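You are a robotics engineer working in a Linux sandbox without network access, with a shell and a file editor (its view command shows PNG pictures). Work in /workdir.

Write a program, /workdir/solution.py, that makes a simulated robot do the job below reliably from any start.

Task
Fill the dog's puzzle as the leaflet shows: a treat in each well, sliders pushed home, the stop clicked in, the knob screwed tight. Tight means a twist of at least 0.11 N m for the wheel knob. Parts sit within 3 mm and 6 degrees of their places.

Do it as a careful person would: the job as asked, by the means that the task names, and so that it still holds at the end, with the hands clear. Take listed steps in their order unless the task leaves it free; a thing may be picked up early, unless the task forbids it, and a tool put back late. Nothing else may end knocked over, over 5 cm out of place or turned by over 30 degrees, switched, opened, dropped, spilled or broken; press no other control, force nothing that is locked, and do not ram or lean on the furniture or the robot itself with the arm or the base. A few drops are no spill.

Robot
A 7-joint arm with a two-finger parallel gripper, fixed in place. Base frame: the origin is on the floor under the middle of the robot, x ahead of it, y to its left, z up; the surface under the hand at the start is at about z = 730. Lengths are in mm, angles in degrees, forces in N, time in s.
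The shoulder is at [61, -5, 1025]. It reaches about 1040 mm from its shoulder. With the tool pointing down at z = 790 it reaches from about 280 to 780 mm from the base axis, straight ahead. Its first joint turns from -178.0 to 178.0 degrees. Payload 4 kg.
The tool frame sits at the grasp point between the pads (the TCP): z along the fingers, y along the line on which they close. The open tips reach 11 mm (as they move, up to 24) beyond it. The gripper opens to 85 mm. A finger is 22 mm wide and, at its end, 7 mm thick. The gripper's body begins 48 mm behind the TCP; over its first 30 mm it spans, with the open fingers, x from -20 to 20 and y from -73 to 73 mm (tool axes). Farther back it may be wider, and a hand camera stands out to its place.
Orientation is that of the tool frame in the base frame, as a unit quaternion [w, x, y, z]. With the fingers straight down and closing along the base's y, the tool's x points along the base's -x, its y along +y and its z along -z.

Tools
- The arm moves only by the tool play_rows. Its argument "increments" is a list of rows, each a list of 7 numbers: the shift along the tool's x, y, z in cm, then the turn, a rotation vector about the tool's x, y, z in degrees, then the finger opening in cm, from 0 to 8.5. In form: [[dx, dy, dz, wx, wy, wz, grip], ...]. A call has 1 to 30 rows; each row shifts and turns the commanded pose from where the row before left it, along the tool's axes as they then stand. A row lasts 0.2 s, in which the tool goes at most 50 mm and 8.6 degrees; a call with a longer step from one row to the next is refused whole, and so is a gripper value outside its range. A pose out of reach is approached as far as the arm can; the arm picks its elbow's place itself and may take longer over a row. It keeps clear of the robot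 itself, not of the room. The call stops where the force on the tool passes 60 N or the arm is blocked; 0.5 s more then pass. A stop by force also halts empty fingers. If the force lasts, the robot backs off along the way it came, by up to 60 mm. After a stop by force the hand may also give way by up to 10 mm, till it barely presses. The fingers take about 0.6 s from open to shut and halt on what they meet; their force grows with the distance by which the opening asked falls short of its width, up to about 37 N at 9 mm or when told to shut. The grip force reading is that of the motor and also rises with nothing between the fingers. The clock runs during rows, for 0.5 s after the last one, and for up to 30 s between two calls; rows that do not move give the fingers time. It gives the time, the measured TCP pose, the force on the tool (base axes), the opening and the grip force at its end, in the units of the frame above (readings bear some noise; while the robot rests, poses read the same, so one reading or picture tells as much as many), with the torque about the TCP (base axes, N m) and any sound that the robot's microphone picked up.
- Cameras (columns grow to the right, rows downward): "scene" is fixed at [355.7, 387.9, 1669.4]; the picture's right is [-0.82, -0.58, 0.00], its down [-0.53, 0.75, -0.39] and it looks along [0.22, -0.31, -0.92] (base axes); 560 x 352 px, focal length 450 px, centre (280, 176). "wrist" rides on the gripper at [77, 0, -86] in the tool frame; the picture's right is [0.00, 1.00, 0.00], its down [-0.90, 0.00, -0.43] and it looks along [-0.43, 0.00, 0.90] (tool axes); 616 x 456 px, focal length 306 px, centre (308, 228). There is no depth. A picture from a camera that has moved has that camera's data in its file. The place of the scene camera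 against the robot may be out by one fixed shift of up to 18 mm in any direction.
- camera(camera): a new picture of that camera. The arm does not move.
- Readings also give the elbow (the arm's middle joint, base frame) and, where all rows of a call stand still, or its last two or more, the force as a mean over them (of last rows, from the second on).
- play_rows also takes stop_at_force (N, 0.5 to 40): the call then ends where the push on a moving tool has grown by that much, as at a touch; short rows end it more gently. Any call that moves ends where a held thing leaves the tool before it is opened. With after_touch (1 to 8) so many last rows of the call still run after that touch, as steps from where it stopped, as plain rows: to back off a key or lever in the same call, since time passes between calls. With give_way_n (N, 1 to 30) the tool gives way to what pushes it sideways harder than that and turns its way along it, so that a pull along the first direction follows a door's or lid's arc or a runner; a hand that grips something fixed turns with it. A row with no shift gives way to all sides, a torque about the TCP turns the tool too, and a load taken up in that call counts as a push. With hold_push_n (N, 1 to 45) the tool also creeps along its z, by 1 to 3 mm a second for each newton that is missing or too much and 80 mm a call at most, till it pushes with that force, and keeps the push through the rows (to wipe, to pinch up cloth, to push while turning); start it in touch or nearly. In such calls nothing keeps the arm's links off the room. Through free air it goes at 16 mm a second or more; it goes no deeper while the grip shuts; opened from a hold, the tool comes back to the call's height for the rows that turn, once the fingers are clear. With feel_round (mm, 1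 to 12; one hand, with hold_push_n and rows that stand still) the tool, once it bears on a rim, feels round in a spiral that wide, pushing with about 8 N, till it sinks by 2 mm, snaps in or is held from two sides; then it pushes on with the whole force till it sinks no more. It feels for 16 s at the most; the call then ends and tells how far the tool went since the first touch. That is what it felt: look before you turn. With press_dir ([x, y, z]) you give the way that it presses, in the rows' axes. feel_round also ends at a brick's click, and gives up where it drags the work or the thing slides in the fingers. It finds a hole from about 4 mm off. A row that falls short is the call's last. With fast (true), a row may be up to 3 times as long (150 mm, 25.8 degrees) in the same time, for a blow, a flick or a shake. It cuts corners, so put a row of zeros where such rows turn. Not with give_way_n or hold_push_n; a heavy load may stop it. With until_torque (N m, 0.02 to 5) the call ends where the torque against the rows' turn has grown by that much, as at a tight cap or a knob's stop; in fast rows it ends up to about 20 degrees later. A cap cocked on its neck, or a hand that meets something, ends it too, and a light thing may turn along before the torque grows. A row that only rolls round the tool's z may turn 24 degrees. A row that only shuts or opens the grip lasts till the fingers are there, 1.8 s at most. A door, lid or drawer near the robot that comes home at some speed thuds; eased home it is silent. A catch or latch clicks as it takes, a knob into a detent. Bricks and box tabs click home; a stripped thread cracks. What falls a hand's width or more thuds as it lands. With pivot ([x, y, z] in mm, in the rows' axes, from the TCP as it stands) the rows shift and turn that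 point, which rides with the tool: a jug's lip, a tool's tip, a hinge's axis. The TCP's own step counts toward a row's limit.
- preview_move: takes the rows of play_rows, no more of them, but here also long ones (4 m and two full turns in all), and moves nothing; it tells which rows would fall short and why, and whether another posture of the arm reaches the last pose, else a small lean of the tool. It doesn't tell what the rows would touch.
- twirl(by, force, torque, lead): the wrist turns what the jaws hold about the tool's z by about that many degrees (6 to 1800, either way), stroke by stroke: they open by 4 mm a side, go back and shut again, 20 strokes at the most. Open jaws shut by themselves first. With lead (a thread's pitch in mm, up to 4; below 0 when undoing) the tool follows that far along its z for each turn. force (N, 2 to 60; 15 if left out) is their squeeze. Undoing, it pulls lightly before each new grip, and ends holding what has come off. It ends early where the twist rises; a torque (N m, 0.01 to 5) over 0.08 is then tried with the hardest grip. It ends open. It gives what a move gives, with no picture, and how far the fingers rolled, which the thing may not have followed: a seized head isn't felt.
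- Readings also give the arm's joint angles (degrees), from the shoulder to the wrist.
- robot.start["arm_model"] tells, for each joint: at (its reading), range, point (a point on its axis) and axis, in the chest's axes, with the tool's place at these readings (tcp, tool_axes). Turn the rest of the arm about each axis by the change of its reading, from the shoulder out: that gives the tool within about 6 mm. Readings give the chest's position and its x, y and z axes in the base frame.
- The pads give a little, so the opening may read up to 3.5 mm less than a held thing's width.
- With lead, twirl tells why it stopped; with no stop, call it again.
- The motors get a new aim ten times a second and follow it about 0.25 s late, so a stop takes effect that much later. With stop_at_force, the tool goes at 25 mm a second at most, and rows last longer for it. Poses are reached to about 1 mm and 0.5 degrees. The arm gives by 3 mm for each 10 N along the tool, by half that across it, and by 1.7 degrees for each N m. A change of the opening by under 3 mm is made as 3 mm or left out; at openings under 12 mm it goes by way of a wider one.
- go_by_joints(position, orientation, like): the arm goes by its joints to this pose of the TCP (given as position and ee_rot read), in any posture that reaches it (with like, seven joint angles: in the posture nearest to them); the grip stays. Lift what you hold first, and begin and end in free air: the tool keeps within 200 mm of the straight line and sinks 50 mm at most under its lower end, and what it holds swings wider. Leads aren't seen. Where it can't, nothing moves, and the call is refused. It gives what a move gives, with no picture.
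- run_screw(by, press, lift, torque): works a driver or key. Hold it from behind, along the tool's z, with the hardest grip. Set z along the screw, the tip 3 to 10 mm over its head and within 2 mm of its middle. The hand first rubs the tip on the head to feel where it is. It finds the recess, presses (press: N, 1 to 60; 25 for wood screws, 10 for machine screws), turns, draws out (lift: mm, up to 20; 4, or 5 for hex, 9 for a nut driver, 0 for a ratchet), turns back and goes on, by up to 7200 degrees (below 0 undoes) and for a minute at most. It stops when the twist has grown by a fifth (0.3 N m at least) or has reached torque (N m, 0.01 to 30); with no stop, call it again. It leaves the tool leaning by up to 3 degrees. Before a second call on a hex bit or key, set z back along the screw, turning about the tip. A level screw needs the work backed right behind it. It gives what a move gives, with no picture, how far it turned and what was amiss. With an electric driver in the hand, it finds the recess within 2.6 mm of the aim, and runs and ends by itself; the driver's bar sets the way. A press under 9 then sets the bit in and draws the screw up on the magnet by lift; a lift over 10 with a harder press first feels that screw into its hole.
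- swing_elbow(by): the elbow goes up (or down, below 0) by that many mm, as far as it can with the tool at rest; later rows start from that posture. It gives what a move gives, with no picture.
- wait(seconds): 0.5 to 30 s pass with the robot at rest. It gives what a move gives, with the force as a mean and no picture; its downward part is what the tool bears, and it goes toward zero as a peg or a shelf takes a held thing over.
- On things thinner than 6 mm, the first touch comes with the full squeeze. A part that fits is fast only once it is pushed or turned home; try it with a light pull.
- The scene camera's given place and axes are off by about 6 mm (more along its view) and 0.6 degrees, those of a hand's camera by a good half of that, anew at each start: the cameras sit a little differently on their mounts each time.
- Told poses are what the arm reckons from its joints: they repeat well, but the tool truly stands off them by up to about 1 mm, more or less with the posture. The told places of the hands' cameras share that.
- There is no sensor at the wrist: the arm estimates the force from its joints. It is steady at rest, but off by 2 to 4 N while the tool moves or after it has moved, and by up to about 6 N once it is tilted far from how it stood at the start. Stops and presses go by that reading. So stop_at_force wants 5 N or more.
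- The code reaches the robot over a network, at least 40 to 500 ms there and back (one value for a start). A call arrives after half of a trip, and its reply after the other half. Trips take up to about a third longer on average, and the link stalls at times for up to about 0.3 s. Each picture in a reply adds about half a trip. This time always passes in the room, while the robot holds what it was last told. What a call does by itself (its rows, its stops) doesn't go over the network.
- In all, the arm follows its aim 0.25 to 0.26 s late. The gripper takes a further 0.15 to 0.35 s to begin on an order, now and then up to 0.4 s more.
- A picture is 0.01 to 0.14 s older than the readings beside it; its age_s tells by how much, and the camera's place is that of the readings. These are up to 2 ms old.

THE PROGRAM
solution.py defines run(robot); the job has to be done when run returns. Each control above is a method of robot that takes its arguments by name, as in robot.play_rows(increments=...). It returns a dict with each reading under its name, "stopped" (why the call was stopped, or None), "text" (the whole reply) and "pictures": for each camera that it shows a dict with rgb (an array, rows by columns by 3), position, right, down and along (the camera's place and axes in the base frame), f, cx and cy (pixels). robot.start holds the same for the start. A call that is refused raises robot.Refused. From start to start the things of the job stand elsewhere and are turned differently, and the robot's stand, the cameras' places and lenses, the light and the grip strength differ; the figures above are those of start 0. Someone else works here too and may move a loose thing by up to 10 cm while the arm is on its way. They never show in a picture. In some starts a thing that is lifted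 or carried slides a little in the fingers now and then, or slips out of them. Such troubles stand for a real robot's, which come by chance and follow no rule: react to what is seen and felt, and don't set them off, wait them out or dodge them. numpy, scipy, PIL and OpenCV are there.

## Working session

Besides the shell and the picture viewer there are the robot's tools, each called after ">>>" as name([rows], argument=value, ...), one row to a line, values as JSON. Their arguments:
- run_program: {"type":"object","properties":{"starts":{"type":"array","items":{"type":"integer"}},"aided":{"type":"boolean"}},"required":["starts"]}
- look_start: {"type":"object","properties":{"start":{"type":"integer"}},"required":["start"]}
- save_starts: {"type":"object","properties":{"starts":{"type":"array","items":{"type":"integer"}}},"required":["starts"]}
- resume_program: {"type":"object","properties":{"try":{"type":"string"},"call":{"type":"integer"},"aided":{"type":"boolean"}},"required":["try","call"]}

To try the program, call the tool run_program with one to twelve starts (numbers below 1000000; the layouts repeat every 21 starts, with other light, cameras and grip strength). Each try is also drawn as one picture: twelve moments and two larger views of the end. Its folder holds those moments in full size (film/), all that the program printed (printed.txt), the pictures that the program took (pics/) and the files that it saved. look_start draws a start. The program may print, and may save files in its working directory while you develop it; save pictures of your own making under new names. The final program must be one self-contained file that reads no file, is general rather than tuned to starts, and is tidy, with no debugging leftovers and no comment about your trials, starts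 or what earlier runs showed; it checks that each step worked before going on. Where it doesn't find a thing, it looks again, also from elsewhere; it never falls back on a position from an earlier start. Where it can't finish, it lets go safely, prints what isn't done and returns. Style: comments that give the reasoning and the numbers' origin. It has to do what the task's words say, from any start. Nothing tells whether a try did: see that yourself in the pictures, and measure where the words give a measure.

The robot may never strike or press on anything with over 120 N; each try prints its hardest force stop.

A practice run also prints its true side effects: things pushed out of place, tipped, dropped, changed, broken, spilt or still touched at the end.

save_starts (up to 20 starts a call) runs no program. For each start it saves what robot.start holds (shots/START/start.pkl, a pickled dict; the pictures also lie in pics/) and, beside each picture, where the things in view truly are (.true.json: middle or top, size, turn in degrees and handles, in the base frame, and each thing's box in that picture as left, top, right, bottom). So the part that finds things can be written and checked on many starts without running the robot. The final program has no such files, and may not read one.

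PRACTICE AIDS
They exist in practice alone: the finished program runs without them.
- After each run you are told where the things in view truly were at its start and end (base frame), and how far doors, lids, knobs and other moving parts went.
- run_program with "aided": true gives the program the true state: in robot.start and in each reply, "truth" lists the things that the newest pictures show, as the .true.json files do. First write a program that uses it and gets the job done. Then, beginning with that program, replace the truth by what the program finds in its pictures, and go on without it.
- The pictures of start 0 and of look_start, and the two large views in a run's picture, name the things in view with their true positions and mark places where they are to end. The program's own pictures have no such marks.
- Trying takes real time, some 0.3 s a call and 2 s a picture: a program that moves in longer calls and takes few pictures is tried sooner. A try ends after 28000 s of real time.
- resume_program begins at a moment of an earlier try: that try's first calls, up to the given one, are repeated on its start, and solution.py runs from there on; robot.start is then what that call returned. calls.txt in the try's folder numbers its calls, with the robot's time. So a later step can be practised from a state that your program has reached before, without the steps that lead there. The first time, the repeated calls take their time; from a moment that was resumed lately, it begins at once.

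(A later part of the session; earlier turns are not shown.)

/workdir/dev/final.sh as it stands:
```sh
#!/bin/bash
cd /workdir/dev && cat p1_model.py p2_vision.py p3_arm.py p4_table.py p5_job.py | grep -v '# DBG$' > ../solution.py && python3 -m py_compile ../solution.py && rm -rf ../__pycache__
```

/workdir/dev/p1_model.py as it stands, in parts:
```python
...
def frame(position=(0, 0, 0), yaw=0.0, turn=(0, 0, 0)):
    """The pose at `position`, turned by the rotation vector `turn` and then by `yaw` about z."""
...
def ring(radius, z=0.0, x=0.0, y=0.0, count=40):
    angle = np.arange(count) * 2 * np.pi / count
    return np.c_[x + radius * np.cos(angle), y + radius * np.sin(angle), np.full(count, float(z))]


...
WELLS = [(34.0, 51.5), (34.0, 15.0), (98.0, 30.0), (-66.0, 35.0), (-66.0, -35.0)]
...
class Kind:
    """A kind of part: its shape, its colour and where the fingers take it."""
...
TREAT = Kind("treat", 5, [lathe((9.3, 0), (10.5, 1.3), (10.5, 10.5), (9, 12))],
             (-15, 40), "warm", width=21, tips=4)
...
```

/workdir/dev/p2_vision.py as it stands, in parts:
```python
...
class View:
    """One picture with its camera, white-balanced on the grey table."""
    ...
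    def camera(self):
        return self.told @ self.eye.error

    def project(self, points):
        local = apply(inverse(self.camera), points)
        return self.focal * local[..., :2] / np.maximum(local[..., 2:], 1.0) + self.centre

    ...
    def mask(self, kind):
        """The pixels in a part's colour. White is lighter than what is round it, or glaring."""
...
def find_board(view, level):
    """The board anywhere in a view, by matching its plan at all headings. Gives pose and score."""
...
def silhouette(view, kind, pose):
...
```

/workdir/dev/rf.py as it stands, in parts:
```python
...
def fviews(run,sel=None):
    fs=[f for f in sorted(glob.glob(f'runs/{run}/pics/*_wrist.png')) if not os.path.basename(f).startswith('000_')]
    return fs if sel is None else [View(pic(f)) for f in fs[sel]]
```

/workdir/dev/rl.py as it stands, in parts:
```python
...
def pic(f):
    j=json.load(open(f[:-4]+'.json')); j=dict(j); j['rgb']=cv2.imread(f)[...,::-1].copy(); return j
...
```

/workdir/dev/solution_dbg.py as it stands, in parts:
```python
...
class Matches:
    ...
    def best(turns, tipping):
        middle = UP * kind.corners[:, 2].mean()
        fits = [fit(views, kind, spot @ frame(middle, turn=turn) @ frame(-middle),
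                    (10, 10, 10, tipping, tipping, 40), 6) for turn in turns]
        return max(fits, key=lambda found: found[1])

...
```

```bash
cd /workdir && sed -n 1220,1520p solution.py
```

```text
        kind, place = self.held.kind, self.table.board @ seat
        now = yaw_of(self.arm.pose) - yaw_of(self.arm.pose @ self.held.pose)
        options = [(cost + misturn(kind, heading - now), wrapped(heading - now))
                   for heading, cost in self.stances(kind, place, self.lean).items()]
        if not options:
            raise Trouble(f"the hand can't get at the place of the {kind.name}")
        turn = min(options)[1]
        if kind.period and not misturn(kind, turn):
            turn -= wrapped(turn, kind.period)
        return place @ frame(yaw=turn) @ inverse(self.held.pose)

    def bring(self, seat, rim):
        """Carries the part to just over its seat's `rim`. Gives the hand's pose with it seated."""
        arm, table = self.arm, self.table
        hand = inverse(table.board) @ self.seat_hand(seat)
        self.cross(raised(table.board @ hand, rim + 14))
        view = arm.look()
        self.check_held(view)
        self.check_board(view)
        hand = table.board @ hand
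        arm.line_up(raised(hand, rim + 5), step=10, rest=1)
        return hand

    def lower(self, hand):
        """Lowers the part to its seat, feeling for the way in where it lands on a rim."""
        arm = self.arm
        arm.feel(raised(hand, -7))
        if arm.pose[2, 3] > hand[2, 3] + 4:
            arm.move(rest=3, hold_push_n=10, feel_round=3)
            # The board is light and follows the hand.
            self.table.board = frame((*(arm.pose - hand)[:2, 3], 0)) @ self.table.board
        if arm.pose[2, 3] > hand[2, 3] + 4:
            raise Trouble(f"the {self.held.kind.name} does not go into its place")

    def let_go(self, by=10):
        arm = self.arm
        arm.move(arm.pose, gap=arm.width + by, rest=2)
        self.held = None
        arm.move(arm.eased(raised(arm.aim, HOVER)), step=20, rest=1)

    def set_down(self):
        """Sets the held part on a free spot near by and in easy reach, else where it came from."""
        arm, table, kind = self.arm, self.table, self.held.kind
        spheres, options = hand_spheres(kind.width + SPARE_GAP), []
        for spot in sorted(table.free_spots(kind.radius), key=lambda pose: apart(pose, arm.pose)):
            detour = apart(spot, arm.pose) / 10
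            if options and min(options)[0] < detour:
                break
            if not arm.reaches(hand_pose(spot[:3, 3] + UP * 100, 180), spare=20):
                detour += 100
            for yaw in range(0, 360, 20):
                corners = apply(hand_pose((0, 0, 0), yaw, self.lean) @ self.held.pose, kind.corners)
                position = spot[:3, 3] - (*corners[:, :2].mean(0), corners[:, 2].min())
                hand = hand_pose(position, yaw, self.lean)
                room = table.clearance(hand, spheres) if arm.reaches(raised(hand, 30)) else 0
                if room > 3:
                    options.append((detour + self.awkwardness(hand, room), tuple(position), yaw))
        hand = hand_pose(*min(options)[1:], self.lean) if options else self.taken_at
        self.cross(raised(hand, 20))
        arm.feel(raised(hand, -10), step=3)
        pose = arm.pose @ self.held.pose
        self.let_go(SPARE_GAP)
        return Part(kind, frame((*pose[:2, 3], TABLE_Z), yaw_of(pose)))

    # ------------------------------------------------------------------------------ mishaps

    def free_hand(self):
        """Lets go safely: a part that is carried is set down first."""
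        arm = self.arm
        if self.held and not self.table.begun and arm.width > self.held.kind.width - 4:
            self.set_down()
        elif self.held or arm.pose[2, 3] < CLOSE_Z:
            self.wary = self.wary or self.held is not None
            self.let_go()

    def rescue(self, kind):
        """Seeks a part that stands neither on the table nor on the board, as after a fall."""
        table = self.table
        if kind is TREAT:
            views = self.views_round(table.board[:2, 3])
            for well in table.empty_wells():
                if sum(self.holds_treat(view, well) for view in views) > 1:
                    table.fitted.append(Part(TREAT, frame((*well, -WELL_DEPTH))))
            if not table.missing(TREAT):
                return
        # A part is carried within the work area, and does not bounce or roll far from it.
        near = [part for part in strays(self.leftovers, kind) if table.beyond(part.pose) < 80]
        for stray in near[:3]:
            if self.examine(kind, stray.pose):
                return

    def examine(self, kind, spot):
        """Looks at a spot from three sides. If a part stands there, it is noted as loose."""
        table, views = self.table, self.without_known(self.views_round(spot[:2, 3]))
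        near = [part.pose for part in strays(views, kind) if apart(part.pose, spot) < 30]
        spot = (near + [spot])[0]
        tops = [table.board[2, 3], table.board[2, 3] + TRACK_HEIGHT]
        part = fit_fallen(views, kind, spot, [TABLE_Z] if table.level_at(spot) == TABLE_Z else tops)
        level, foot = table.level_at(part.pose), apply(part.pose, kind.corners)[:, 2].min()
        # A print on the leaflet, or the top of some other thing, is too high over the table.
        if part.score < 0.6 or (level == TABLE_Z and foot > TABLE_Z + 9):
            return False
        table.mark_out([part])
        if tilt_of(part.pose) > 7:
            self.wary = True
            self.stand_up(part)
            raise Trouble(f"the {kind.name} had fallen over")
        z = level if level and abs(foot - level) < 4 else foot
        table.loose.append(Part(kind, frame((*part.pose[:2, 3], z), yaw_of(part.pose))))
        return True

    def stand_up(self, part):
        """Takes a tipped part and sets it down with the hand leant the other way.

        From 30 degrees each part tips onto its foot; one that is upside down takes two goes.
        """
        options = []
        for kind, hand, upright in righting_grasps(part):
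            spheres, lean = hand_spheres(kind.width + SPARE_GAP), float(np.clip(upright, *LEANS))
            room = self.table.clearance(hand, spheres)
            clear = room > 0.5 and lowest(hand, spheres) > TABLE_Z + 1
            if clear and self.arm.reaches(raised(hand, 40)):
                left = abs(upright - lean)
                cost = (self.awkwardness(hand, room) + abs(lean_of(hand)) + 1.5 * abs(lean)
                        + 4 * kind.width + 2 * left + 20 * max(left - 30, 0))
                options.append((cost, kind, hand, lean))
        if not options:
            raise Trouble(f"the hand can't get at the fallen {part.kind.name}")
        _, kind, hand, self.lean = min(options, key=lambda option: option[0])
        self.cross(hand @ frame((0, 0, -40)), kind.width + SPARE_GAP)
        self.arm.line_up(hand @ frame((0, 0, -35)))
        self.close_on(Part(kind, part.pose), hand)
        self.held.pose[1, 3] = 0
        self.set_down()

    # ------------------------------------------------------------------------------ the steps

    def attempt(self, kind, step, *arguments):
        """Does a step. After any trouble it frees the hand, looks round anew and tries again."""
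        for failures, shift in enumerate(SURVEY_SHIFTS):
            self.wary = failures > 1 or (failures > 0 and self.wary)
            try:
                if not self.leftovers:
                    self.free_hand()
                    self.survey(shift)
                if self.table.missing(kind):
                    self.rescue(kind)
                step(*arguments)
                return True
            except (Trouble, self.robot.Refused) as trouble:
                print(f"Looking again: {trouble}")
                self.leftovers = []
        return False

    def insert(self, kind, places, rim):
        """Leaves the hand on a part in the first of its places, or on one that is past that.

        A part that is found between its places is never lifted: the board might come with it.
        """
        table, span = self.table, np.sort([places[0][:3, 3], places[-1][:3, 3]], axis=0)
        for part in [part for part in table.loose if part.kind is kind]:
            pose = inverse(table.board) @ part.pose
            if not table.begun and np.linalg.norm(pose[:3, 3] - np.clip(pose[:3, 3], *span)) < 4:
                table.loose.remove(part)
                table.begun = Part(kind, pose)
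        if table.begun:
            part = table.on_board()[-1]
            self.hover(part, self.plan(part, []))
            self.locate_begun()
            part = table.on_board()[-1]
            plan = self.plan(part, places[-1:])
            self.hover(part, plan)
            self.grip(part, plan)
        else:
            self.take(kind, places)
            self.arm.heard = ""
            self.lower(self.bring(places[0], rim))
            table.begun = Part(kind, places[0])

    def confirm(self, home, within=3.0):
        """Lets go of the begun part and sees that it is home, the wheel also turned right."""
        table, kind = self.table, self.table.begun.kind
        self.let_go(10 if self.held else 0)
        pose = self.locate_begun()
        if apart(pose, home) > within or (kind is WHEEL and abs(yaw_of(pose)) > 2.5):
            raise Trouble(f"the {kind.name} is not home")
        table.fitted.append(Part(kind, home))
        table.begun = None

    def fill_well(self):
        """The fingers don't fit into a well, so they let go 2 mm over its rim or the track's."""
        for well in self.table.empty_wells()[:1]:
            rim = TRACK_HEIGHT if well[0] == TRACK_X else 0
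            seat = frame((*well, rim + 2 - TREAT.tips))
            self.take(TREAT, [seat])
            self.arm.feel(self.bring(seat, TREAT.tips), step=3)
            self.let_go(8)
            view = self.arm.look()
            self.check_board(view)
            if not self.holds_treat(view, well):
                raise Trouble("the treat is not in its well")
            self.table.fitted.append(Part(TREAT, frame((*well, -WELL_DEPTH))))

    def fit_slider(self, home):
        """Drops a slider into the bay and pushes it along the track till it bears on its end."""
        arm, table, end = self.arm, self.table, frame((TRACK_X, home, 0))
        self.insert(SLIDER, [frame(BAY), end], TRACK_HEIGHT)
        start, along = arm.pose, table.board[:3, 1]
        travel = home - (inverse(table.board) @ start @ self.held.pose)[1, 3]
        arm.feel(frame(along * (travel - 2)) @ start, step=4)
        # The last push aims 4 mm past the home, which the arm's give turns into about 6 N.
        if apart(arm.pose, start) > travel - 8:
            arm.move(frame(along * (travel + 4)) @ start, step=2, rest=1, pressing=True)
        reached = (inverse(table.board) @ arm.pose @ self.held.pose)[1, 3]
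        table.begun.pose = frame((TRACK_X, min(reached, home), 0))
        self.confirm(end, within=1.8)

    def fit_stop(self):
        """Presses ever harder till the stop is heard to snap in; 4 mm more make about 7 N more.

        Push fits take up to 45 N, and the robot itself stops at 60.
        """
        arm = self.arm
        self.insert(STOP, [frame(BAY)], TRACK_HEIGHT)
        start = arm.pose
        for depth in range(6, 50, 4):
            if "snap" in arm.heard or arm.force[2] > 48:
                break
            arm.move(raised(start, -depth), step=2.5, rest=2, pressing=True)
        arm.move(arm.pose, step=5, rest=1)
        if "snap" not in arm.heard:
            raise Trouble("the stop did not click in")
        self.confirm(frame(BAY))

    def fit_peg(self):
        self.insert(PEG, [frame(PEG_SEAT)], -PEG_SEAT[2])
        self.confirm(frame(PEG_SEAT))

    def fit_wheel(self):
        """Sets the wheel on the post, then turns it till its window faces the track."""
        arm = self.arm
        self.insert(WHEEL, [frame(POST)], POST_HEIGHT)
        # Its round hub may have rolled between the pads.
        wheel, score = fit([arm.look()], WHEEL, arm.pose @ self.held.pose, (3, 3, 1, 0, 0, 10), 7)
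        if score > 0.6:
            self.held.pose = inverse(arm.pose) @ wheel
        angle = arm.roll(self.seat_hand(frame(POST))) - arm.roll(arm.pose)
        pivot = frame((arm.pose @ self.held.pose)[:3, 3])
        if abs(angle) > 1:
            arm.move(*[raised(pivot @ frame(yaw=turn) @ inverse(pivot) @ arm.pose, 1)
                       for turn in np.linspace(0, angle, int(abs(angle) / 5) + 2)], rest=1)
        self.confirm(frame(POST))

    def fit_knob(self):
        """Screws the knob down. It is tight when the twist rises at the thread's end."""
        arm, table = self.arm, self.table
        self.insert(KNOB, [frame((*POST[:2], POST_HEIGHT)), frame(KNOB_SEAT)], 1)
        knob, left = self.held, table.begun.pose[2, 3] - KNOB_SEAT[2]
        self.held = None
        for _ in range(6):      # a call ends after a minute, which is two turns or so
            sunk = arm.twirl(np.clip((left + 3) / PITCH * 360, 90, 1800), torque=TIGHT)
            left, risen = left - sunk, "torque asked for" in (arm.reply["stopped"] or "")
            # The count of turns is good to 0.3 mm. A rise before the end has to come twice.
            if (risen and (left < 0.5 or sunk < 0.05)) or left < -2.5:
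                break
        table.begun.pose[2, 3] = KNOB_SEAT[2] + max(left, 0)
        if not risen:
            table.begun = None
            raise Trouble("the knob does not take the thread")
        if left > 2:
            arm.twirl(-1800)
            self.held, table.begun = knob, None
            raise Trouble("the knob sat askew on the thread")
        self.confirm(frame(KNOB_SEAT))


def misturn(kind, turn):
    """The cost of setting a part down turned: the wheel then has to be turned right on its post."""
    error = abs(wrapped(turn, kind.period)) if kind.period else 0
    return 0 if error < 8 else 60 + error / 10


def run(robot):
    job = Job(robot)
    steps = [(TREAT, job.fill_well)] * len(WELLS)
    steps += [(SLIDER, job.fit_slider, home) for home in SLIDER_HOMES]
    steps += [(STOP, job.fit_stop), (PEG, job.fit_peg),
              (WHEEL, job.fit_wheel), (KNOB, job.fit_knob)]
    while steps and job.attempt(*steps[0]):
        steps.pop(0)
    try:
        job.free_hand()
    except (Trouble, robot.Refused) as trouble:
        print(f"The hand is not clear: {trouble}")
    if steps:
        print("Not fitted:", ", ".join(kind.name for kind, *_ in steps))
    else:
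        print("The puzzle is filled and the knob is tight.")
```

```bash
cd /workdir && python3 - <<'E'
import re
for n in ("p1_model","p2_vision","p3_arm","p4_table","p5_job"):
    s=open(f"dev/{n}.py").read()
    print(n, repr(s[:30]), repr(s[-30:]))
E
for n in p3_arm p4_table p5_job; do python3 - $n <<'E'
import sys
p=f"/workdir/dev/{sys.argv[1]}.py"
s=open(p).read().lstrip("\n")
open(p,"w").write("\n\n"+s)
E
done
bash dev/final.sh; grep -n -B3 "^# ------" solution.py | cut -c1-60; awk 'length>100' solution.py | wc -l; cp solution.py dev/solution_v014.py; md5sum solution.py
```

```text
p1_model '"""Fills the dog puzzle in the' 'at32)\n\n\nBOARD = BoardShape()\n\n'
p2_vision '\n# ---------------------------' 'in views) > 1\n    return part\n'
p3_arm '\n# ---------------------------' ':3]).as_quat(), 1).tolist()))\n'
p4_table '\n# ---------------------------' '(gaps - spheres[:, 3]).min())\n'
p5_job '\n# ---------------------------' 'lled and the knob is tight.")\n'
12-from scipy.spatial import ConvexHull
13-from scipy.spatial.transform import Rotation
14-
15:# -------------------------------------------------------
--
72-                     for a, b, z in profile for sx in (-1
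73-
74-
75:# -------------------------------------------------------
--
206-BOARD = BoardShape()
207-
208-
209:# ------------------------------------------------------
--
637-    return part
638-
639-
640:# ------------------------------------------------------
--
781-            orientation=np.roll(Rotation.from_matrix(goa
782-
783-
784:# ------------------------------------------------------
--
912-        return float((gaps - spheres[:, 3]).min())
913-
914-
915:# ------------------------------------------------------
0
abd6f48d6636ced7147cad77ab93c8ed  solution.py
```

>>> run_program(starts=[312,313,314,315,316,317,318,319,320,321,322,323])

```text
start 312: the program ran to its end; ended at 584 s after 283 calls; force stops 0; side effects: none; picture: runs/014_start312/film.png
truly, at the start (base frame, mm): dog puzzle board middle [735.0, 87.0, 760.0], turned -90.0 degrees; round dog treat middle [613.0, 345.0, 736.0], turned -131.0 degrees; round dog treat middle [606.0, 124.0, 736.0], turned 147.0 degrees; round dog treat middle [565.0, 370.0, 736.0], turned 133.0 degrees; round dog treat middle [493.0, 319.0, 736.0], turned -180.0 degrees; round dog treat middle [598.0, 175.0, 736.0], turned -75.0 degrees; window wheel middle [795.0, 325.0, 741.0], turned 81.0 degrees; slider middle [528.0, 93.0, 744.0], turned 83.0 degrees; slider middle [669.0, -97.0, 744.0], turned -131.0 degrees; cover peg middle [599.0, -8.0, 753.0], turned 15.0 degrees; wheel knob middle [551.0, 257.0, 739.0], turned -3.0 degrees; track stop middle [563.0, -217.0, 744.0], turned -175.0 degrees
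truly, at the end (base frame, mm): dog puzzle board middle [735.0, 88.0, 760.0], turned -90.0 degrees; window wheel middle [735.0, 153.0, 771.0], turned -90.0 degrees; slider middle [751.0, 54.0, 774.0], turned 90.0 degrees; slider middle [787.0, 54.0, 774.0], turned -90.0 degrees; cover peg middle [765.0, -10.0, 775.0], turned 45.0 degrees; wheel knob middle [735.0, 154.0, 792.0], turned -129.0 degrees; track stop middle [693.0, 54.0, 774.0], turned 124.0 degrees; puzzle leaflet middle [985.0, -6.0, 863.0], turned -78.0 degrees; small valve middle [681.0, 437.0, 767.0], turned -90.0 degrees; tall valve middle [745.0, 497.0, 791.0], turned -120.0 degrees; small valve middle [681.0, 493.0, 767.0], turned -90.0 degrees; valve block middle [685.0, 497.0, 739.0], turned -90.0 degrees
Looking again: the treat is not where it was
Looking again: the wheel is not home
Looking again: the wheel is not home
The puzzle is filled and the knob is tight.

start 313: the program ran to its end; ended at 562 s after 241 calls; force stops 0; side effects: none; picture: runs/014_start313/film.png
truly, at the start (base frame, mm): dog puzzle board middle [663.0, 119.0, 760.0], turned -90.0 degrees; round dog treat middle [489.0, 10.0, 736.0], turned -167.0 degrees; round dog treat middle [519.0, 321.0, 736.0], turned -138.0 degrees; round dog treat middle [786.0, 119.0, 736.0], turned 63.0 degrees; round dog treat middle [479.0, 380.0, 736.0], turned 113.0 degrees; round dog treat middle [502.0, 56.0, 736.0], turned 106.0 degrees; window wheel middle [661.0, 363.0, 741.0], turned -32.0 degrees; slider middle [697.0, -78.0, 744.0], turned -16.0 degrees; slider middle [524.0, 196.0, 744.0], turned 167.0 degrees; cover peg middle [540.0, -163.0, 753.0], turned 139.0 degrees; wheel knob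 middle [478.0, 509.0, 739.0], turned 33.0 degrees; track stop middle [519.0, -70.0, 744.0], turned -96.0 degrees
truly, at the end (base frame, mm): dog puzzle board middle [664.0, 119.0, 760.0], turned -91.0 degrees; window wheel middle [665.0, 185.0, 771.0], turned -90.0 degrees; slider middle [679.0, 86.0, 774.0], turned -91.0 degrees; slider middle [715.0, 85.0, 774.0], turned 89.0 degrees; cover peg middle [693.0, 22.0, 775.0], turned 159.0 degrees; wheel knob middle [664.0, 185.0, 792.0], turned -84.0 degrees; track stop middle [621.0, 86.0, 774.0], turned -76.0 degrees; puzzle leaflet middle [962.0, 168.0, 863.0], turned -87.0 degrees; capacitor middle [695.0, 478.0, 777.0], turned -70.0 degrees; small valve middle [631.0, 487.0, 767.0], turned -90.0 degrees; small valve middle [575.0, 487.0, 767.0], turned -90.0 degrees; tall valve middle [695.0, 547.0, 791.0], turned -120.0 degrees; small valve middle [631.0, 543.0, 767.0], turned -90.0 degrees; valve block middle [635.0, 547.0, 739.0], turned -90.0 degrees
Looking again: the treat has slid in the fingers
The puzzle is filled and the knob is tight.

start 314: the program ran to its end; ended at 465 s after 204 calls; force stops 0; side effects: none; picture: runs/014_start314/film.png
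truly, at the start (base frame, mm): dog puzzle board middle [671.0, 152.0, 760.0], turned -88.0 degrees; round dog treat middle [452.0, 347.0, 736.0], turned -123.0 degrees; round dog treat middle [739.0, 331.0, 736.0], turned -3.0 degrees; round dog treat middle [505.0, 332.0, 736.0], turned -119.0 degrees; round dog treat middle [466.0, 38.0, 736.0], turned -23.0 degrees; round dog treat middle [545.0, 179.0, 736.0], turned 125.0 degrees; window wheel middle [607.0, 385.0, 741.0], turned 101.0 degrees; slider middle [493.0, 268.0, 744.0], turned 154.0 degrees; slider middle [641.0, -70.0, 744.0], turned 11.0 degrees; cover peg middle [515.0, -110.0, 753.0], turned -143.0 degrees; wheel knob middle [540.0, 96.0, 739.0], turned 89.0 degrees; track stop middle [758.0, -98.0, 744.0], turned 55.0 degrees
truly, at the end (base frame, mm): dog puzzle board middle [671.0, 152.0, 760.0], turned -88.0 degrees; window wheel middle [669.0, 218.0, 771.0], turned -89.0 degrees; slider middle [687.0, 118.0, 774.0], turned 92.0 degrees; slider middle [724.0, 119.0, 774.0], turned -88.0 degrees; cover peg middle [705.0, 56.0, 775.0], turned -122.0 degrees; wheel knob middle [669.0, 218.0, 792.0], turned -11.0 degrees; track stop middle [629.0, 117.0, 774.0], turned -38.0 degrees; puzzle leaflet middle [954.0, 201.0, 863.0], turned -87.0 degrees; small valve middle [631.0, 537.0, 767.0], turned -90.0 degrees; small valve middle [575.0, 537.0, 767.0], turned -90.0 degrees; tall valve middle [695.0, 597.0, 791.0], turned -120.0 degrees; pilot bulb middle [573.0, 595.0, 753.0], turned -90.0 degrees; valve block middle [635.0, 597.0, 739.0], turned -90.0 degrees
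The puzzle is filled and the knob is tight.

start 315: the program ran to its end; ended at 502 s after 205 calls; force stops 0; side effects: none; picture: runs/014_start315/film.png
truly, at the start (base frame, mm): dog puzzle board middle [662.0, 123.0, 760.0], turned 78.0 degrees; round dog treat middle [499.0, 340.0, 736.0], turned -91.0 degrees; round dog treat middle [512.0, 130.0, 736.0], turned 179.0 degrees; round dog treat middle [523.0, -20.0, 736.0], turned 41.0 degrees; round dog treat middle [451.0, 265.0, 736.0], turned 41.0 degrees; round dog treat middle [454.0, 336.0, 736.0], turned 35.0 degrees; window wheel middle [686.0, 360.0, 741.0], turned -15.0 degrees; slider middle [427.0, -57.0, 744.0], turned 90.0 degrees; slider middle [428.0, 63.0, 744.0], turned 31.0 degrees; cover peg middle [608.0, -103.0, 753.0], turned 71.0 degrees; wheel knob middle [516.0, 240.0, 739.0], turned 70.0 degrees; track stop middle [708.0, -147.0, 744.0], turned 151.0 degrees; small valve middle [525.0, 487.0, 767.0], turned -90.0 degrees; small valve middle [581.0, 487.0, 767.0], turned -90.0 degrees; pilot bulb middle [523.0, 545.0, 753.0], turned -90.0 degrees; capacitor middle [645.0, 478.0, 777.0], turned -70.0 degrees
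truly, at the end (base frame, mm): dog puzzle board middle [662.0, 123.0, 760.0], turned 78.0 degrees; window wheel middle [649.0, 58.0, 771.0], turned 78.0 degrees; slider middle [653.0, 160.0, 774.0], turned 78.0 degrees; slider middle [618.0, 167.0, 774.0], turned 78.0 degrees; cover peg middle [651.0, 226.0, 775.0], turned 79.0 degrees; wheel knob middle [648.0, 58.0, 792.0], turned -67.0 degrees; track stop middle [710.0, 148.0, 774.0], turned 150.0 degrees; puzzle leaflet middle [898.0, 158.0, 863.0], turned -92.0 degrees
The puzzle is filled and the knob is tight.

start 316: the program ran to its end; ended at 551 s after 263 calls; force stops 0; side effects: none; picture: runs/014_start316/film.png
truly, at the start (base frame, mm): dog puzzle board middle [665.0, 210.0, 760.0], turned -180.0 degrees; round dog treat middle [552.0, 419.0, 736.0], turned 21.0 degrees; round dog treat middle [602.0, 389.0, 736.0], turned 4.0 degrees; round dog treat middle [581.0, 340.0, 736.0], turned 19.0 degrees; round dog treat middle [459.0, 278.0, 736.0], turned 164.0 degrees; round dog treat middle [564.0, 466.0, 736.0], turned 112.0 degrees; window wheel middle [733.0, 396.0, 741.0], turned -51.0 degrees; slider middle [520.0, -57.0, 744.0], turned -10.0 degrees; slider middle [510.0, -133.0, 744.0], turned -135.0 degrees; cover peg middle [601.0, 8.0, 753.0], turned 171.0 degrees; wheel knob middle [543.0, 83.0, 739.0], turned -158.0 degrees; track stop middle [723.0, -22.0, 744.0], turned -41.0 degrees
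truly, at the end (base frame, mm): dog puzzle board middle [665.0, 210.0, 760.0], turned -180.0 degrees; window wheel middle [731.0, 211.0, 771.0], turned -180.0 degrees; slider middle [632.0, 158.0, 774.0], turned 0.0 degrees; slider middle [631.0, 194.0, 774.0], turned -180.0 degrees; cover peg middle [567.0, 180.0, 775.0], turned -158.0 degrees; wheel knob middle [731.0, 210.0, 792.0], turned 102.0 degrees; track stop middle [631.0, 252.0, 774.0], turned -41.0 degrees; puzzle leaflet middle [943.0, 79.0, 863.0], turned -81.0 degrees; capacitor middle [695.0, 528.0, 777.0], turned -70.0 degrees; small valve middle [631.0, 537.0, 767.0], turned -90.0 degrees; small valve middle [575.0, 537.0, 767.0], turned -90.0 degrees; tall valve middle [695.0, 597.0, 791.0], turned -120.0 degrees; small valve middle [631.0, 593.0, 767.0], turned -90.0 degrees
Looking again: the slider has slid in the fingers
Looking again: the wheel is not home
The puzzle is filled and the knob is tight.

start 317: the program ran to its end; ended at 466 s after 205 calls; force stops 0; side effects: none; picture: runs/014_start317/film.png
truly, at the start (base frame, mm): dog puzzle board middle [722.0, 118.0, 760.0], turned -99.0 degrees; round dog treat middle [540.0, 367.0, 736.0], turned 22.0 degrees; round dog treat middle [510.0, 476.0, 736.0], turned -165.0 degrees; round dog treat middle [518.0, 163.0, 736.0], turned 180.0 degrees; round dog treat middle [486.0, 309.0, 736.0], turned 155.0 degrees; round dog treat middle [492.0, 232.0, 736.0], turned 161.0 degrees; window wheel middle [700.0, 363.0, 741.0], turned 159.0 degrees; slider middle [774.0, -89.0, 744.0], turned 149.0 degrees; slider middle [563.0, 20.0, 744.0], turned 155.0 degrees; cover peg middle [562.0, 107.0, 753.0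], turned 93.0 degrees; wheel knob middle [570.0, 179.0, 739.0], turned 33.0 degrees; track stop middle [489.0, -69.0, 744.0], turned -84.0 degrees
truly, at the end (base frame, mm): dog puzzle board middle [721.0, 119.0, 760.0], turned -99.0 degrees; window wheel middle [731.0, 183.0, 771.0], turned -99.0 degrees; slider middle [731.0, 82.0, 774.0], turned 82.0 degrees; slider middle [767.0, 77.0, 774.0], turned -99.0 degrees; cover peg middle [737.0, 17.0, 775.0], turned 34.0 degrees; wheel knob middle [731.0, 184.0, 792.0], turned -93.0 degrees; track stop middle [674.0, 91.0, 774.0], turned -62.0 degrees; puzzle leaflet middle [958.0, 80.0, 863.0], turned -89.0 degrees; capacitor middle [695.0, 478.0, 777.0], turned -70.0 degrees; small valve middle [631.0, 487.0, 767.0], turned -90.0 degrees; small valve middle [575.0, 487.0, 767.0], turned -90.0 degrees; tall valve middle [695.0, 547.0, 791.0], turned -120.0 degrees; small valve middle [631.0, 543.0, 767.0], turned -90.0 degrees; valve block middle [635.0, 547.0, 739.0], turned -90.0 degrees; pilot bulb middle [573.0, 545.0, 753.0], turned -90.0 degrees
The puzzle is filled and the knob is tight.

start 318: the program ran to its end; ended at 498 s after 206 calls; force stops 0; side effects: none; picture: runs/014_start318/film.png
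truly, at the start (base frame, mm): dog puzzle board middle [545.0, -23.0, 760.0], turned 0.0 degrees; round dog treat middle [378.0, 13.0, 736.0], turned 168.0 degrees; round dog treat middle [535.0, 203.0, 736.0], turned -28.0 degrees; round dog treat middle [464.0, 137.0, 736.0], turned -99.0 degrees; round dog treat middle [395.0, 195.0, 736.0], turned 145.0 degrees; round dog treat middle [354.0, 230.0, 736.0], turned 83.0 degrees; window wheel middle [534.0, 326.0, 741.0], turned 6.0 degrees; slider middle [383.0, 109.0, 744.0], turned -164.0 degrees; slider middle [375.0, -95.0, 744.0], turned -125.0 degrees; cover peg middle [619.0, -196.0, 753.0], turned 114.0 degrees; wheel knob middle [668.0, 150.0, 739.0], turned 73.0 degrees; track stop middle [502.0, -187.0, 744.0], turned 98.0 degrees; small valve middle [425.0, 437.0, 767.0], turned -90.0 degrees; small valve middle [481.0, 437.0, 767.0], turned -90.0 degrees; capacitor middle [545.0, 428.0, 777.0], turned -70.0 degrees; small valve middle [481.0, 493.0, 767.0], turned -90.0 degrees
truly, at the end (base frame, mm): dog puzzle board middle [545.0, -22.0, 760.0], turned 0.0 degrees; window wheel middle [480.0, -22.0, 771.0], turned 0.0 degrees; slider middle [579.0, -7.0, 774.0], turned 180.0 degrees; slider middle [580.0, 29.0, 774.0], turned 180.0 degrees; cover peg middle [644.0, 6.0, 775.0], turned 26.0 degrees; wheel knob middle [479.0, -22.0, 792.0], turned -111.0 degrees; track stop middle [579.0, -65.0, 774.0], turned 117.0 degrees; puzzle leaflet middle [817.0, 54.0, 863.0], turned -90.0 degrees
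The puzzle is filled and the knob is tight.

start 319: the program ran to its end; ended at 466 s after 204 calls; force stops 0; side effects: none; picture: runs/014_start319/film.png
truly, at the start (base frame, mm): dog puzzle board middle [568.0, 203.0, 760.0], turned -88.0 degrees; round dog treat middle [470.0, 391.0, 736.0], turned 63.0 degrees; round dog treat middle [388.0, 171.0, 736.0], turned -165.0 degrees; round dog treat middle [373.0, 377.0, 736.0], turned 78.0 degrees; round dog treat middle [375.0, 486.0, 736.0], turned 72.0 degrees; round dog treat middle [513.0, 448.0, 736.0], turned -149.0 degrees; window wheel middle [618.0, 427.0, 741.0], turned -41.0 degrees; slider middle [704.0, 155.0, 744.0], turned 180.0 degrees; slider middle [543.0, -61.0, 744.0], turned -50.0 degrees; cover peg middle [722.0, -62.0, 753.0], turned 4.0 degrees; wheel knob middle [433.0, 446.0, 739.0], turned -158.0 degrees; track stop middle [434.0, 42.0, 744.0], turned 33.0 degrees; puzzle leaflet middle [852.0, 268.0, 863.0], turned -93.0 degrees; capacitor middle [595.0, 578.0, 777.0], turned -70.0 degrees
truly, at the end (base frame, mm): dog puzzle board middle [568.0, 203.0, 760.0], turned -88.0 degrees; window wheel middle [566.0, 269.0, 771.0], turned -88.0 degrees; slider middle [621.0, 171.0, 774.0], turned -88.0 degrees; slider middle [585.0, 170.0, 774.0], turned -88.0 degrees; cover peg middle [601.0, 106.0, 775.0], turned -14.0 degrees; wheel knob middle [566.0, 269.0, 792.0], turned 67.0 degrees; track stop middle [527.0, 167.0, 774.0], turned 46.0 degrees; puzzle leaflet middle [852.0, 268.0, 863.0], turned -93.0 degrees; capacitor middle [595.0, 578.0, 777.0], turned -70.0 degrees; small valve middle [531.0, 587.0, 767.0], turned -90.0 degrees; small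 valve middle [475.0, 587.0, 767.0], turned -90.0 degrees; tall valve middle [595.0, 647.0, 791.0], turned -120.0 degrees; small valve middle [531.0, 643.0, 767.0], turned -90.0 degrees; pilot bulb middle [473.0, 645.0, 753.0], turned -90.0 degrees; valve block middle [535.0, 647.0, 739.0], turned -90.0 degrees
The puzzle is filled and the knob is tight.

start 320: the program ran to its end; ended at 471 s after 217 calls; force stops 0; side effects: none; picture: runs/014_start320/film.png
truly, at the start (base frame, mm): dog puzzle board middle [506.0, 185.0, 760.0], turned -176.0 degrees; round dog treat middle [386.0, 322.0, 736.0], turned -55.0 degrees; round dog treat middle [460.0, 410.0, 736.0], turned -37.0 degrees; round dog treat middle [389.0, 394.0, 736.0], turned -3.0 degrees; round dog treat middle [697.0, 185.0, 736.0], turned -29.0 degrees; round dog treat middle [437.0, 347.0, 736.0], turned 147.0 degrees; window wheel middle [610.0, 416.0, 741.0], turned -157.0 degrees; slider middle [685.0, 89.0, 744.0], turned 121.0 degrees; slider middle [586.0, -4.0, 744.0], turned 133.0 degrees; cover peg middle [479.0, -58.0, 753.0], turned -149.0 degrees; wheel knob middle [722.0, 292.0, 739.0], turned -143.0 degrees; track stop middle [494.0, 18.0, 744.0], turned -150.0 degrees; small valve middle [475.0, 537.0, 767.0], turned -90.0 degrees; small valve middle [531.0, 537.0, 767.0], turned -90.0 degrees; pilot bulb middle [473.0, 595.0, 753.0], turned -90.0 degrees; capacitor middle [595.0, 528.0, 777.0], turned -70.0 degrees
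truly, at the end (base frame, mm): dog puzzle board middle [506.0, 185.0, 760.0], turned -176.0 degrees; window wheel middle [572.0, 191.0, 771.0], turned -176.0 degrees; slider middle [476.0, 131.0, 774.0], turned -176.0 degrees; slider middle [473.0, 167.0, 774.0], turned -176.0 degrees; cover peg middle [410.0, 148.0, 775.0], turned -85.0 degrees; wheel knob middle [572.0, 190.0, 792.0], turned 57.0 degrees; track stop middle [469.0, 225.0, 774.0], turned -126.0 degrees; puzzle leaflet middle [866.0, 220.0, 863.0], turned -92.0 degrees; capacitor middle [595.0, 528.0, 777.0], turned -70.0 degrees; small valve middle [531.0, 537.0, 767.0], turned -90.0 degrees; small valve middle [475.0, 537.0, 767.0], turned -90.0 degrees; tall valve middle [595.0, 597.0, 791.0], turned -120.0 degrees
The puzzle is filled and the knob is tight.

start 321: the program ran to its end; ended at 532 s after 229 calls; force stops 0; side effects: none; picture: runs/014_start321/film.png
truly, at the start (base frame, mm): dog puzzle board middle [718.0, 151.0, 760.0], turned -99.0 degrees; round dog treat middle [513.0, 464.0, 736.0], turned -176.0 degrees; round dog treat middle [537.0, 177.0, 736.0], turned 146.0 degrees; round dog treat middle [468.0, 399.0, 736.0], turned -38.0 degrees; round dog treat middle [512.0, 224.0, 736.0], turned 24.0 degrees; round dog treat middle [571.0, 120.0, 736.0], turned -58.0 degrees; window wheel middle [653.0, 422.0, 741.0], turned 10.0 degrees; slider middle [776.0, -51.0, 744.0], turned 22.0 degrees; slider middle [546.0, 59.0, 744.0], turned -69.0 degrees; cover peg middle [589.0, -68.0, 753.0], turned -116.0 degrees; wheel knob middle [471.0, 300.0, 739.0], turned 25.0 degrees; track stop middle [729.0, -120.0, 744.0], turned -31.0 degrees
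truly, at the end (base frame, mm): dog puzzle board middle [718.0, 151.0, 760.0], turned -100.0 degrees; window wheel middle [729.0, 217.0, 771.0], turned -100.0 degrees; slider middle [727.0, 115.0, 774.0], turned -99.0 degrees; slider middle [763.0, 110.0, 774.0], turned -100.0 degrees; cover peg middle [730.0, 50.0, 775.0], turned -116.0 degrees; wheel knob middle [729.0, 216.0, 792.0], turned -112.0 degrees; track stop middle [670.0, 125.0, 774.0], turned -11.0 degrees; puzzle leaflet middle [942.0, 212.0, 863.0], turned -91.0 degrees; capacitor middle [695.0, 528.0, 777.0], turned -70.0 degrees; small valve middle [631.0, 537.0, 767.0], turned -90.0 degrees; small valve middle [575.0, 537.0, 767.0], turned -90.0 degrees; tall valve middle [695.0, 597.0, 791.0], turned -120.0 degrees; small valve middle [631.0, 593.0, 767.0], turned -90.0 degrees
Looking again: the fingers did not close on the wheel
The puzzle is filled and the knob is tight.

start 322: the program ran to its end; ended at 488 s after 224 calls; force stops 0; side effects: none; picture: runs/014_start322/film.png
truly, at the start (base frame, mm): dog puzzle board middle [527.0, 202.0, 760.0], turned -99.0 degrees; round dog treat middle [424.0, 385.0, 736.0], turned -102.0 degrees; round dog treat middle [476.0, 387.0, 736.0], turned 29.0 degrees; round dog treat middle [404.0, 523.0, 736.0], turned 157.0 degrees; round dog treat middle [685.0, 348.0, 736.0], turned 116.0 degrees; round dog treat middle [380.0, 300.0, 736.0], turned 115.0 degrees; window wheel middle [597.0, 449.0, 741.0], turned -27.0 degrees; slider middle [708.0, 87.0, 744.0], turned -167.0 degrees; slider middle [696.0, 3.0, 744.0], turned -99.0 degrees; cover peg middle [503.0, 18.0, 753.0], turned 150.0 degrees; wheel knob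 middle [376.0, 213.0, 739.0], turned 124.0 degrees; track stop middle [379.0, 43.0, 744.0], turned 128.0 degrees; puzzle leaflet middle [862.0, 204.0, 863.0], turned -91.0 degrees; capacitor middle [595.0, 578.0, 777.0], turned -70.0 degrees; small valve middle [475.0, 587.0, 767.0], turned -90.0 degrees; small valve middle [531.0, 587.0, 767.0], turned -90.0 degrees
truly, at the end (base frame, mm): dog puzzle board middle [527.0, 202.0, 760.0], turned -99.0 degrees; window wheel middle [538.0, 267.0, 771.0], turned -100.0 degrees; slider middle [572.0, 160.0, 774.0], turned -99.0 degrees; slider middle [537.0, 165.0, 774.0], turned -99.0 degrees; cover peg middle [541.0, 99.0, 775.0], turned 121.0 degrees; wheel knob middle [537.0, 267.0, 792.0], turned 9.0 degrees; track stop middle [479.0, 175.0, 774.0], turned 139.0 degrees; puzzle leaflet middle [862.0, 204.0, 863.0], turned -91.0 degrees; capacitor middle [595.0, 578.0, 777.0], turned -70.0 degrees; small valve middle [531.0, 587.0, 767.0], turned -90.0 degrees; small valve middle [475.0, 587.0, 767.0], turned -90.0 degrees; tall valve middle [595.0, 647.0, 791.0], turned -120.0 degrees; small valve middle [531.0, 643.0, 767.0], turned -90.0 degrees; pilot bulb middle [473.0, 645.0, 753.0], turned -90.0 degrees; valve block middle [535.0, 647.0, 739.0], turned -90.0 degrees
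Looking again: the fingers did not close on the treat
The puzzle is filled and the knob is tight.

start 323: the program ran to its end; ended at 523 s after 238 calls; force stops 0; side effects: none; picture: runs/014_start323/film.png
truly, at the start (base frame, mm): dog puzzle board middle [625.0, 65.0, 760.0], turned -90.0 degrees; round dog treat middle [441.0, 113.0, 736.0], turned -161.0 degrees; round dog treat middle [452.0, 171.0, 736.0], turned -81.0 degrees; round dog treat middle [426.0, 264.0, 736.0], turned 40.0 degrees; round dog treat middle [504.0, 120.0, 736.0], turned -13.0 degrees; round dog treat middle [743.0, 184.0, 736.0], turned 13.0 degrees; window wheel middle [646.0, 316.0, 741.0], turned -174.0 degrees; slider middle [470.0, -132.0, 744.0], turned -137.0 degrees; slider middle [488.0, 23.0, 744.0], turned -62.0 degrees; cover peg middle [546.0, -153.0, 753.0], turned 138.0 degrees; wheel knob middle [514.0, 328.0, 739.0], turned 12.0 degrees; track stop middle [417.0, -22.0, 744.0], turned -27.0 degrees
truly, at the end (base frame, mm): dog puzzle board middle [625.0, 65.0, 760.0], turned -90.0 degrees; window wheel middle [626.0, 131.0, 771.0], turned -90.0 degrees; slider middle [641.0, 31.0, 774.0], turned -90.0 degrees; slider middle [677.0, 31.0, 774.0], turned -90.0 degrees; cover peg middle [655.0, -32.0, 775.0], turned 148.0 degrees; wheel knob middle [625.0, 131.0, 792.0], turned -121.0 degrees; track stop middle [583.0, 31.0, 774.0], turned -18.0 degrees; capacitor middle [645.0, 428.0, 777.0], turned -70.0 degrees; puzzle leaflet middle [896.0, -42.0, 863.0], turned -96.0 degrees; small valve middle [581.0, 437.0, 767.0], turned -90.0 degrees; small valve middle [525.0, 437.0, 767.0], turned -90.0 degrees; tall valve middle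 [645.0, 497.0, 791.0], turned -120.0 degrees; small valve middle [581.0, 493.0, 767.0], turned -90.0 degrees; valve block middle [585.0, 497.0, 739.0], turned -90.0 degrees; pilot bulb middle [523.0, 495.0, 753.0], turned -90.0 degrees
Looking again: stopped in row 1: the held thing left the tool; the commanded pose is now the measured one
The puzzle is filled and the knob is tight.
```

```bash
cd /workdir && md5sum solution.py dev/solution_v014.py && ls runs/014_start312 && ls runs/014_start312/pics | head -8 && ls runs/014_start312/pics | wc -l && cat dev/rf.py && head -30 runs/014_start312/calls.txt | cut -c1-200
```

```text
abd6f48d6636ced7147cad77ab93c8ed  solution.py
abd6f48d6636ced7147cad77ab93c8ed  dev/solution_v014.py
calls.txt
film
film.png
pics
printed.txt
solution.py
000_scene.json
000_scene.png
000_wrist.json
000_wrist.png
001_scene.json
001_scene.png
006_wrist.json
006_wrist.png
164
"""views of a run of the final program (no looks.pkl)"""
exec(open('dev/rl.py').read())
def fviews(run,sel=None):
    fs=[f for f in sorted(glob.glob(f'runs/{run}/pics/*_wrist.png')) if not os.path.basename(f).startswith('000_')]
    return fs if sel is None else [View(pic(f)) for f in fs[sel]]
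1 0.1 s camera
2 1.3 s play_rows
3 5.8 s go_by_joints
4 6.9 s play_rows
5 7.0 s camera
6 9.4 s play_rows
7 9.4 s camera
8 11.9 s play_rows
9 11.9 s camera
10 18.0 s play_rows
11 18.1 s camera
12 20.3 s play_rows
13 20.4 s camera
14 22.7 s play_rows
15 22.8 s camera
16 25.0 s play_rows
17 28.3 s play_rows
18 28.4 s camera
19 29.2 s play_rows
20 32.8 s play_rows
21 32.9 s camera
22 33.7 s play_rows
23 37.2 s play_rows
24 37.3 s camera
25 48.1 s play_rows
26 53.0 s play_rows
27 53.1 s camera
28 54.1 s play_rows
29 55.5 s play_rows
30 56.8 s play_rows
```

View /workdir/runs/014_start312/film.png

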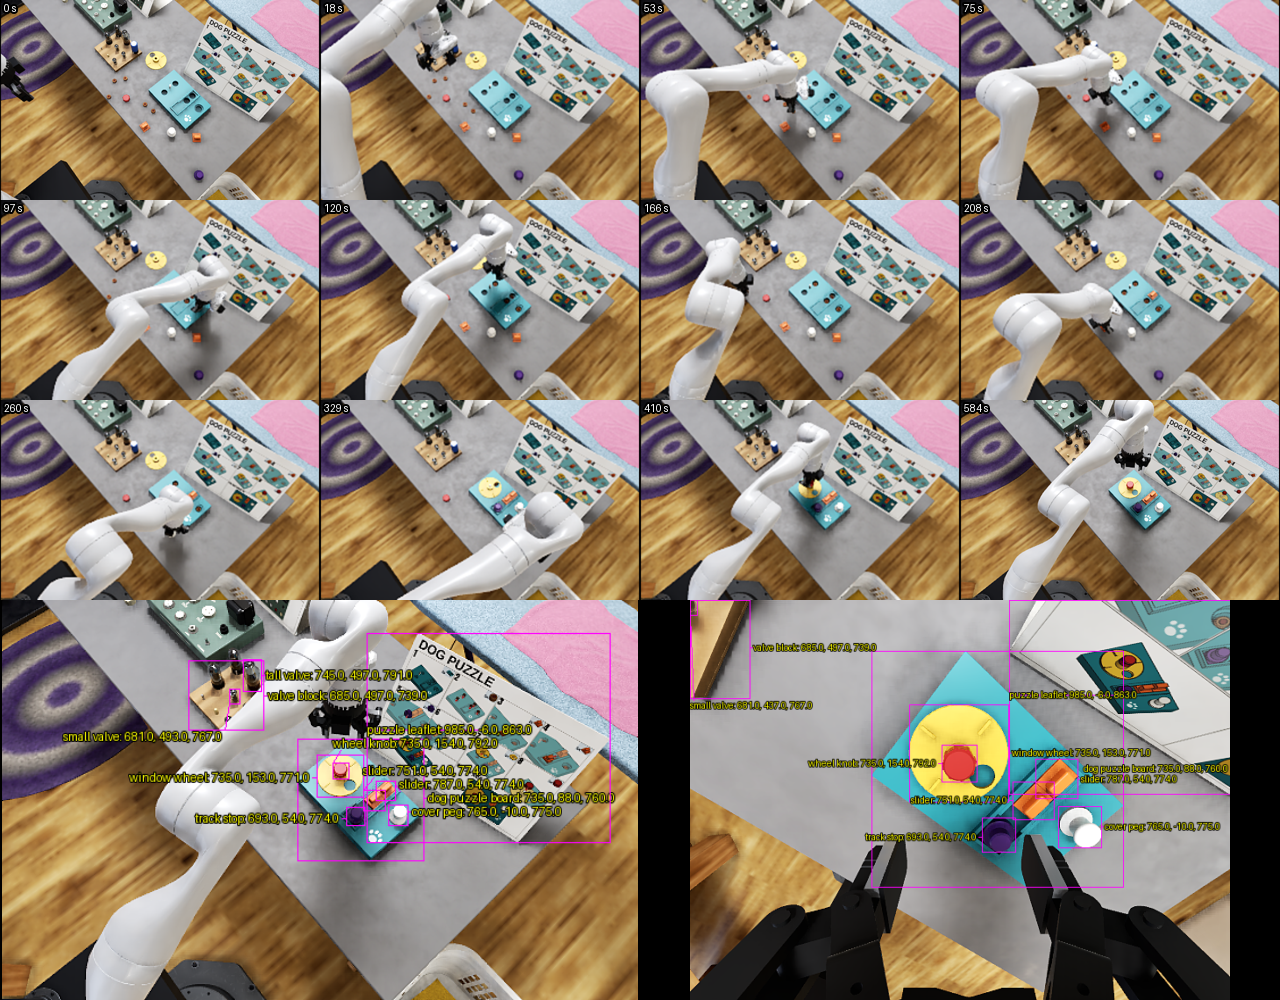

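```bash
cd /workdir && cat dev/rl.py | head -40 && cat > dev/tw.py <<'E'
"""contact sheet: the first picture of each run in which all five wells show a treat"""
import sys
exec(open('dev/rf.py').read())
from multiprocessing import Pool
def one(run):
    fs=fviews(run); best=(-1,None,None)
    for f in fs[20:60]:
        v=View(pic(f))
        if v.camera[2,3]>1050: continue
        pose,score=find_board(v,760)
        if pose is None or score<0.5: continue
        mouth=Kind("well",1,[ring(13.5)],None,"",0,0); n=0
        for w in WELLS:
            ins=v.mask(TREAT)[silhouette(v,mouth,pose@frame((*w,0)))]
            n+= ins.size>50 and ins.mean()>0.1
        if n>best[0]: best=(n,f,v.project(pose[:3,3]))
        if n==5: break
    return run,best
runs=sorted(os.path.basename(d) for d in glob.glob(f'runs/{sys.argv[1]}_*'))
with Pool(4) as p: res=p.map(one,runs)
tiles=[]
for run,(n,f,c) in res:
    print(run,n,f)
    im=cv2.resize(cv2.imread(f),(462,342),interpolation=cv2.INTER_AREA)
    cv2.putText(im,f"{run} {os.path.basename(f)[:3]}",(4,16),0,0.55,(0,0,255),2); tiles.append(im)
while len(tiles)%4: tiles.append(tiles[0]*0)
cv2.imwrite('v/wells.png',np.vstack([np.hstack(tiles[i:i+4]) for i in range(0,len(tiles),4)]))
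E
timeout 560 python3 dev/tw.py 014
```

```text
"""replay helpers for a run folder"""
import sys,pickle,json,glob,os
exec(open('dev/p1_model.py').read()+open('dev/p2_vision.py').read())
K={k.name:k for k in KINDS}
def looks(run):
    d=glob.glob(f'runs/{run}*')[0]
    L=pickle.load(open(d+'/looks.pkl','rb')); fs=[f for f in sorted(glob.glob(d+'/pics/*_wrist.png')) if not os.path.basename(f).startswith('000_')]
    fs=fs[-len(L):]
    for r,f in zip(L,fs): r['file']=f
    return {r['call']:r for r in L}
def pic(f):
    j=json.load(open(f[:-4]+'.json')); j=dict(j); j['rgb']=cv2.imread(f)[...,::-1].copy(); return j
def views(L,calls=None):
    eye=Eye(); eye.error=L[max(L)]['error']; out={}
    for c,r in L.items():
        p=pic(r['file']) if calls is None or c in calls else None
        if p: out[c]=View(p,eye,r['tool'],r['gap'])
    return out
def draw(view,items,box=None,z=1):
    im=np.clip(view.rgb,0,255).astype(np.uint8).copy()
    im=cv2.resize(im,None,fx=z,fy=z,interpolation=cv2.INTER_CUBIC)
    for shape,pose in items:
        p,n=shape.outline(view,pose); U=view.project(apply(pose,p))
        for u in U[view.shows(U)]: cv2.circle(im,tuple(np.round((u+.5)*z-.5).astype(int)),0,(0,255,0),-1)
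    if box is not None:
        x,y,w,h=[int(b*z) for b in box]; im=cv2.getRectSubPix(im,(w,h),(x,y))
    return im
def sheet(ims,cols,out='v/a.png'):
    ims=list(ims)
    while len(ims)%cols: ims.append(ims[0]*0)
    cv2.imwrite(out,np.vstack([np.hstack(ims[k:k+cols]) for k in range(0,len(ims),cols)])[...,::-1])
def label(im,t):
    cv2.putText(im,str(t),(3,14),0,.5,(255,255,0),1); return im
def dif(a, b):
    d = inverse(a) @ b
    return f"d{d[:3,3].round(1)} r{Rotation.from_matrix(d[:3,:3]).as_rotvec(degrees=True).round(1)}"
014_start312 5 runs/014_start312/pics/143_wrist.png
014_start313 5 runs/014_start313/pics/161_wrist.png
014_start314 5 runs/014_start314/pics/122_wrist.png
014_start315 5 runs/014_start315/pics/123_wrist.png
014_start316 5 runs/014_start316/pics/118_wrist.png
014_start317 5 runs/014_start317/pics/120_wrist.png
014_start318 5 runs/014_start318/pics/122_wrist.png
014_start319 5 runs/014_start319/pics/120_wrist.png
014_start320 5 runs/014_start320/pics/133_wrist.png
014_start321 5 runs/014_start321/pics/120_wrist.png
014_start322 5 runs/014_start322/pics/143_wrist.png
014_start323 5 runs/014_start323/pics/122_wrist.png
```

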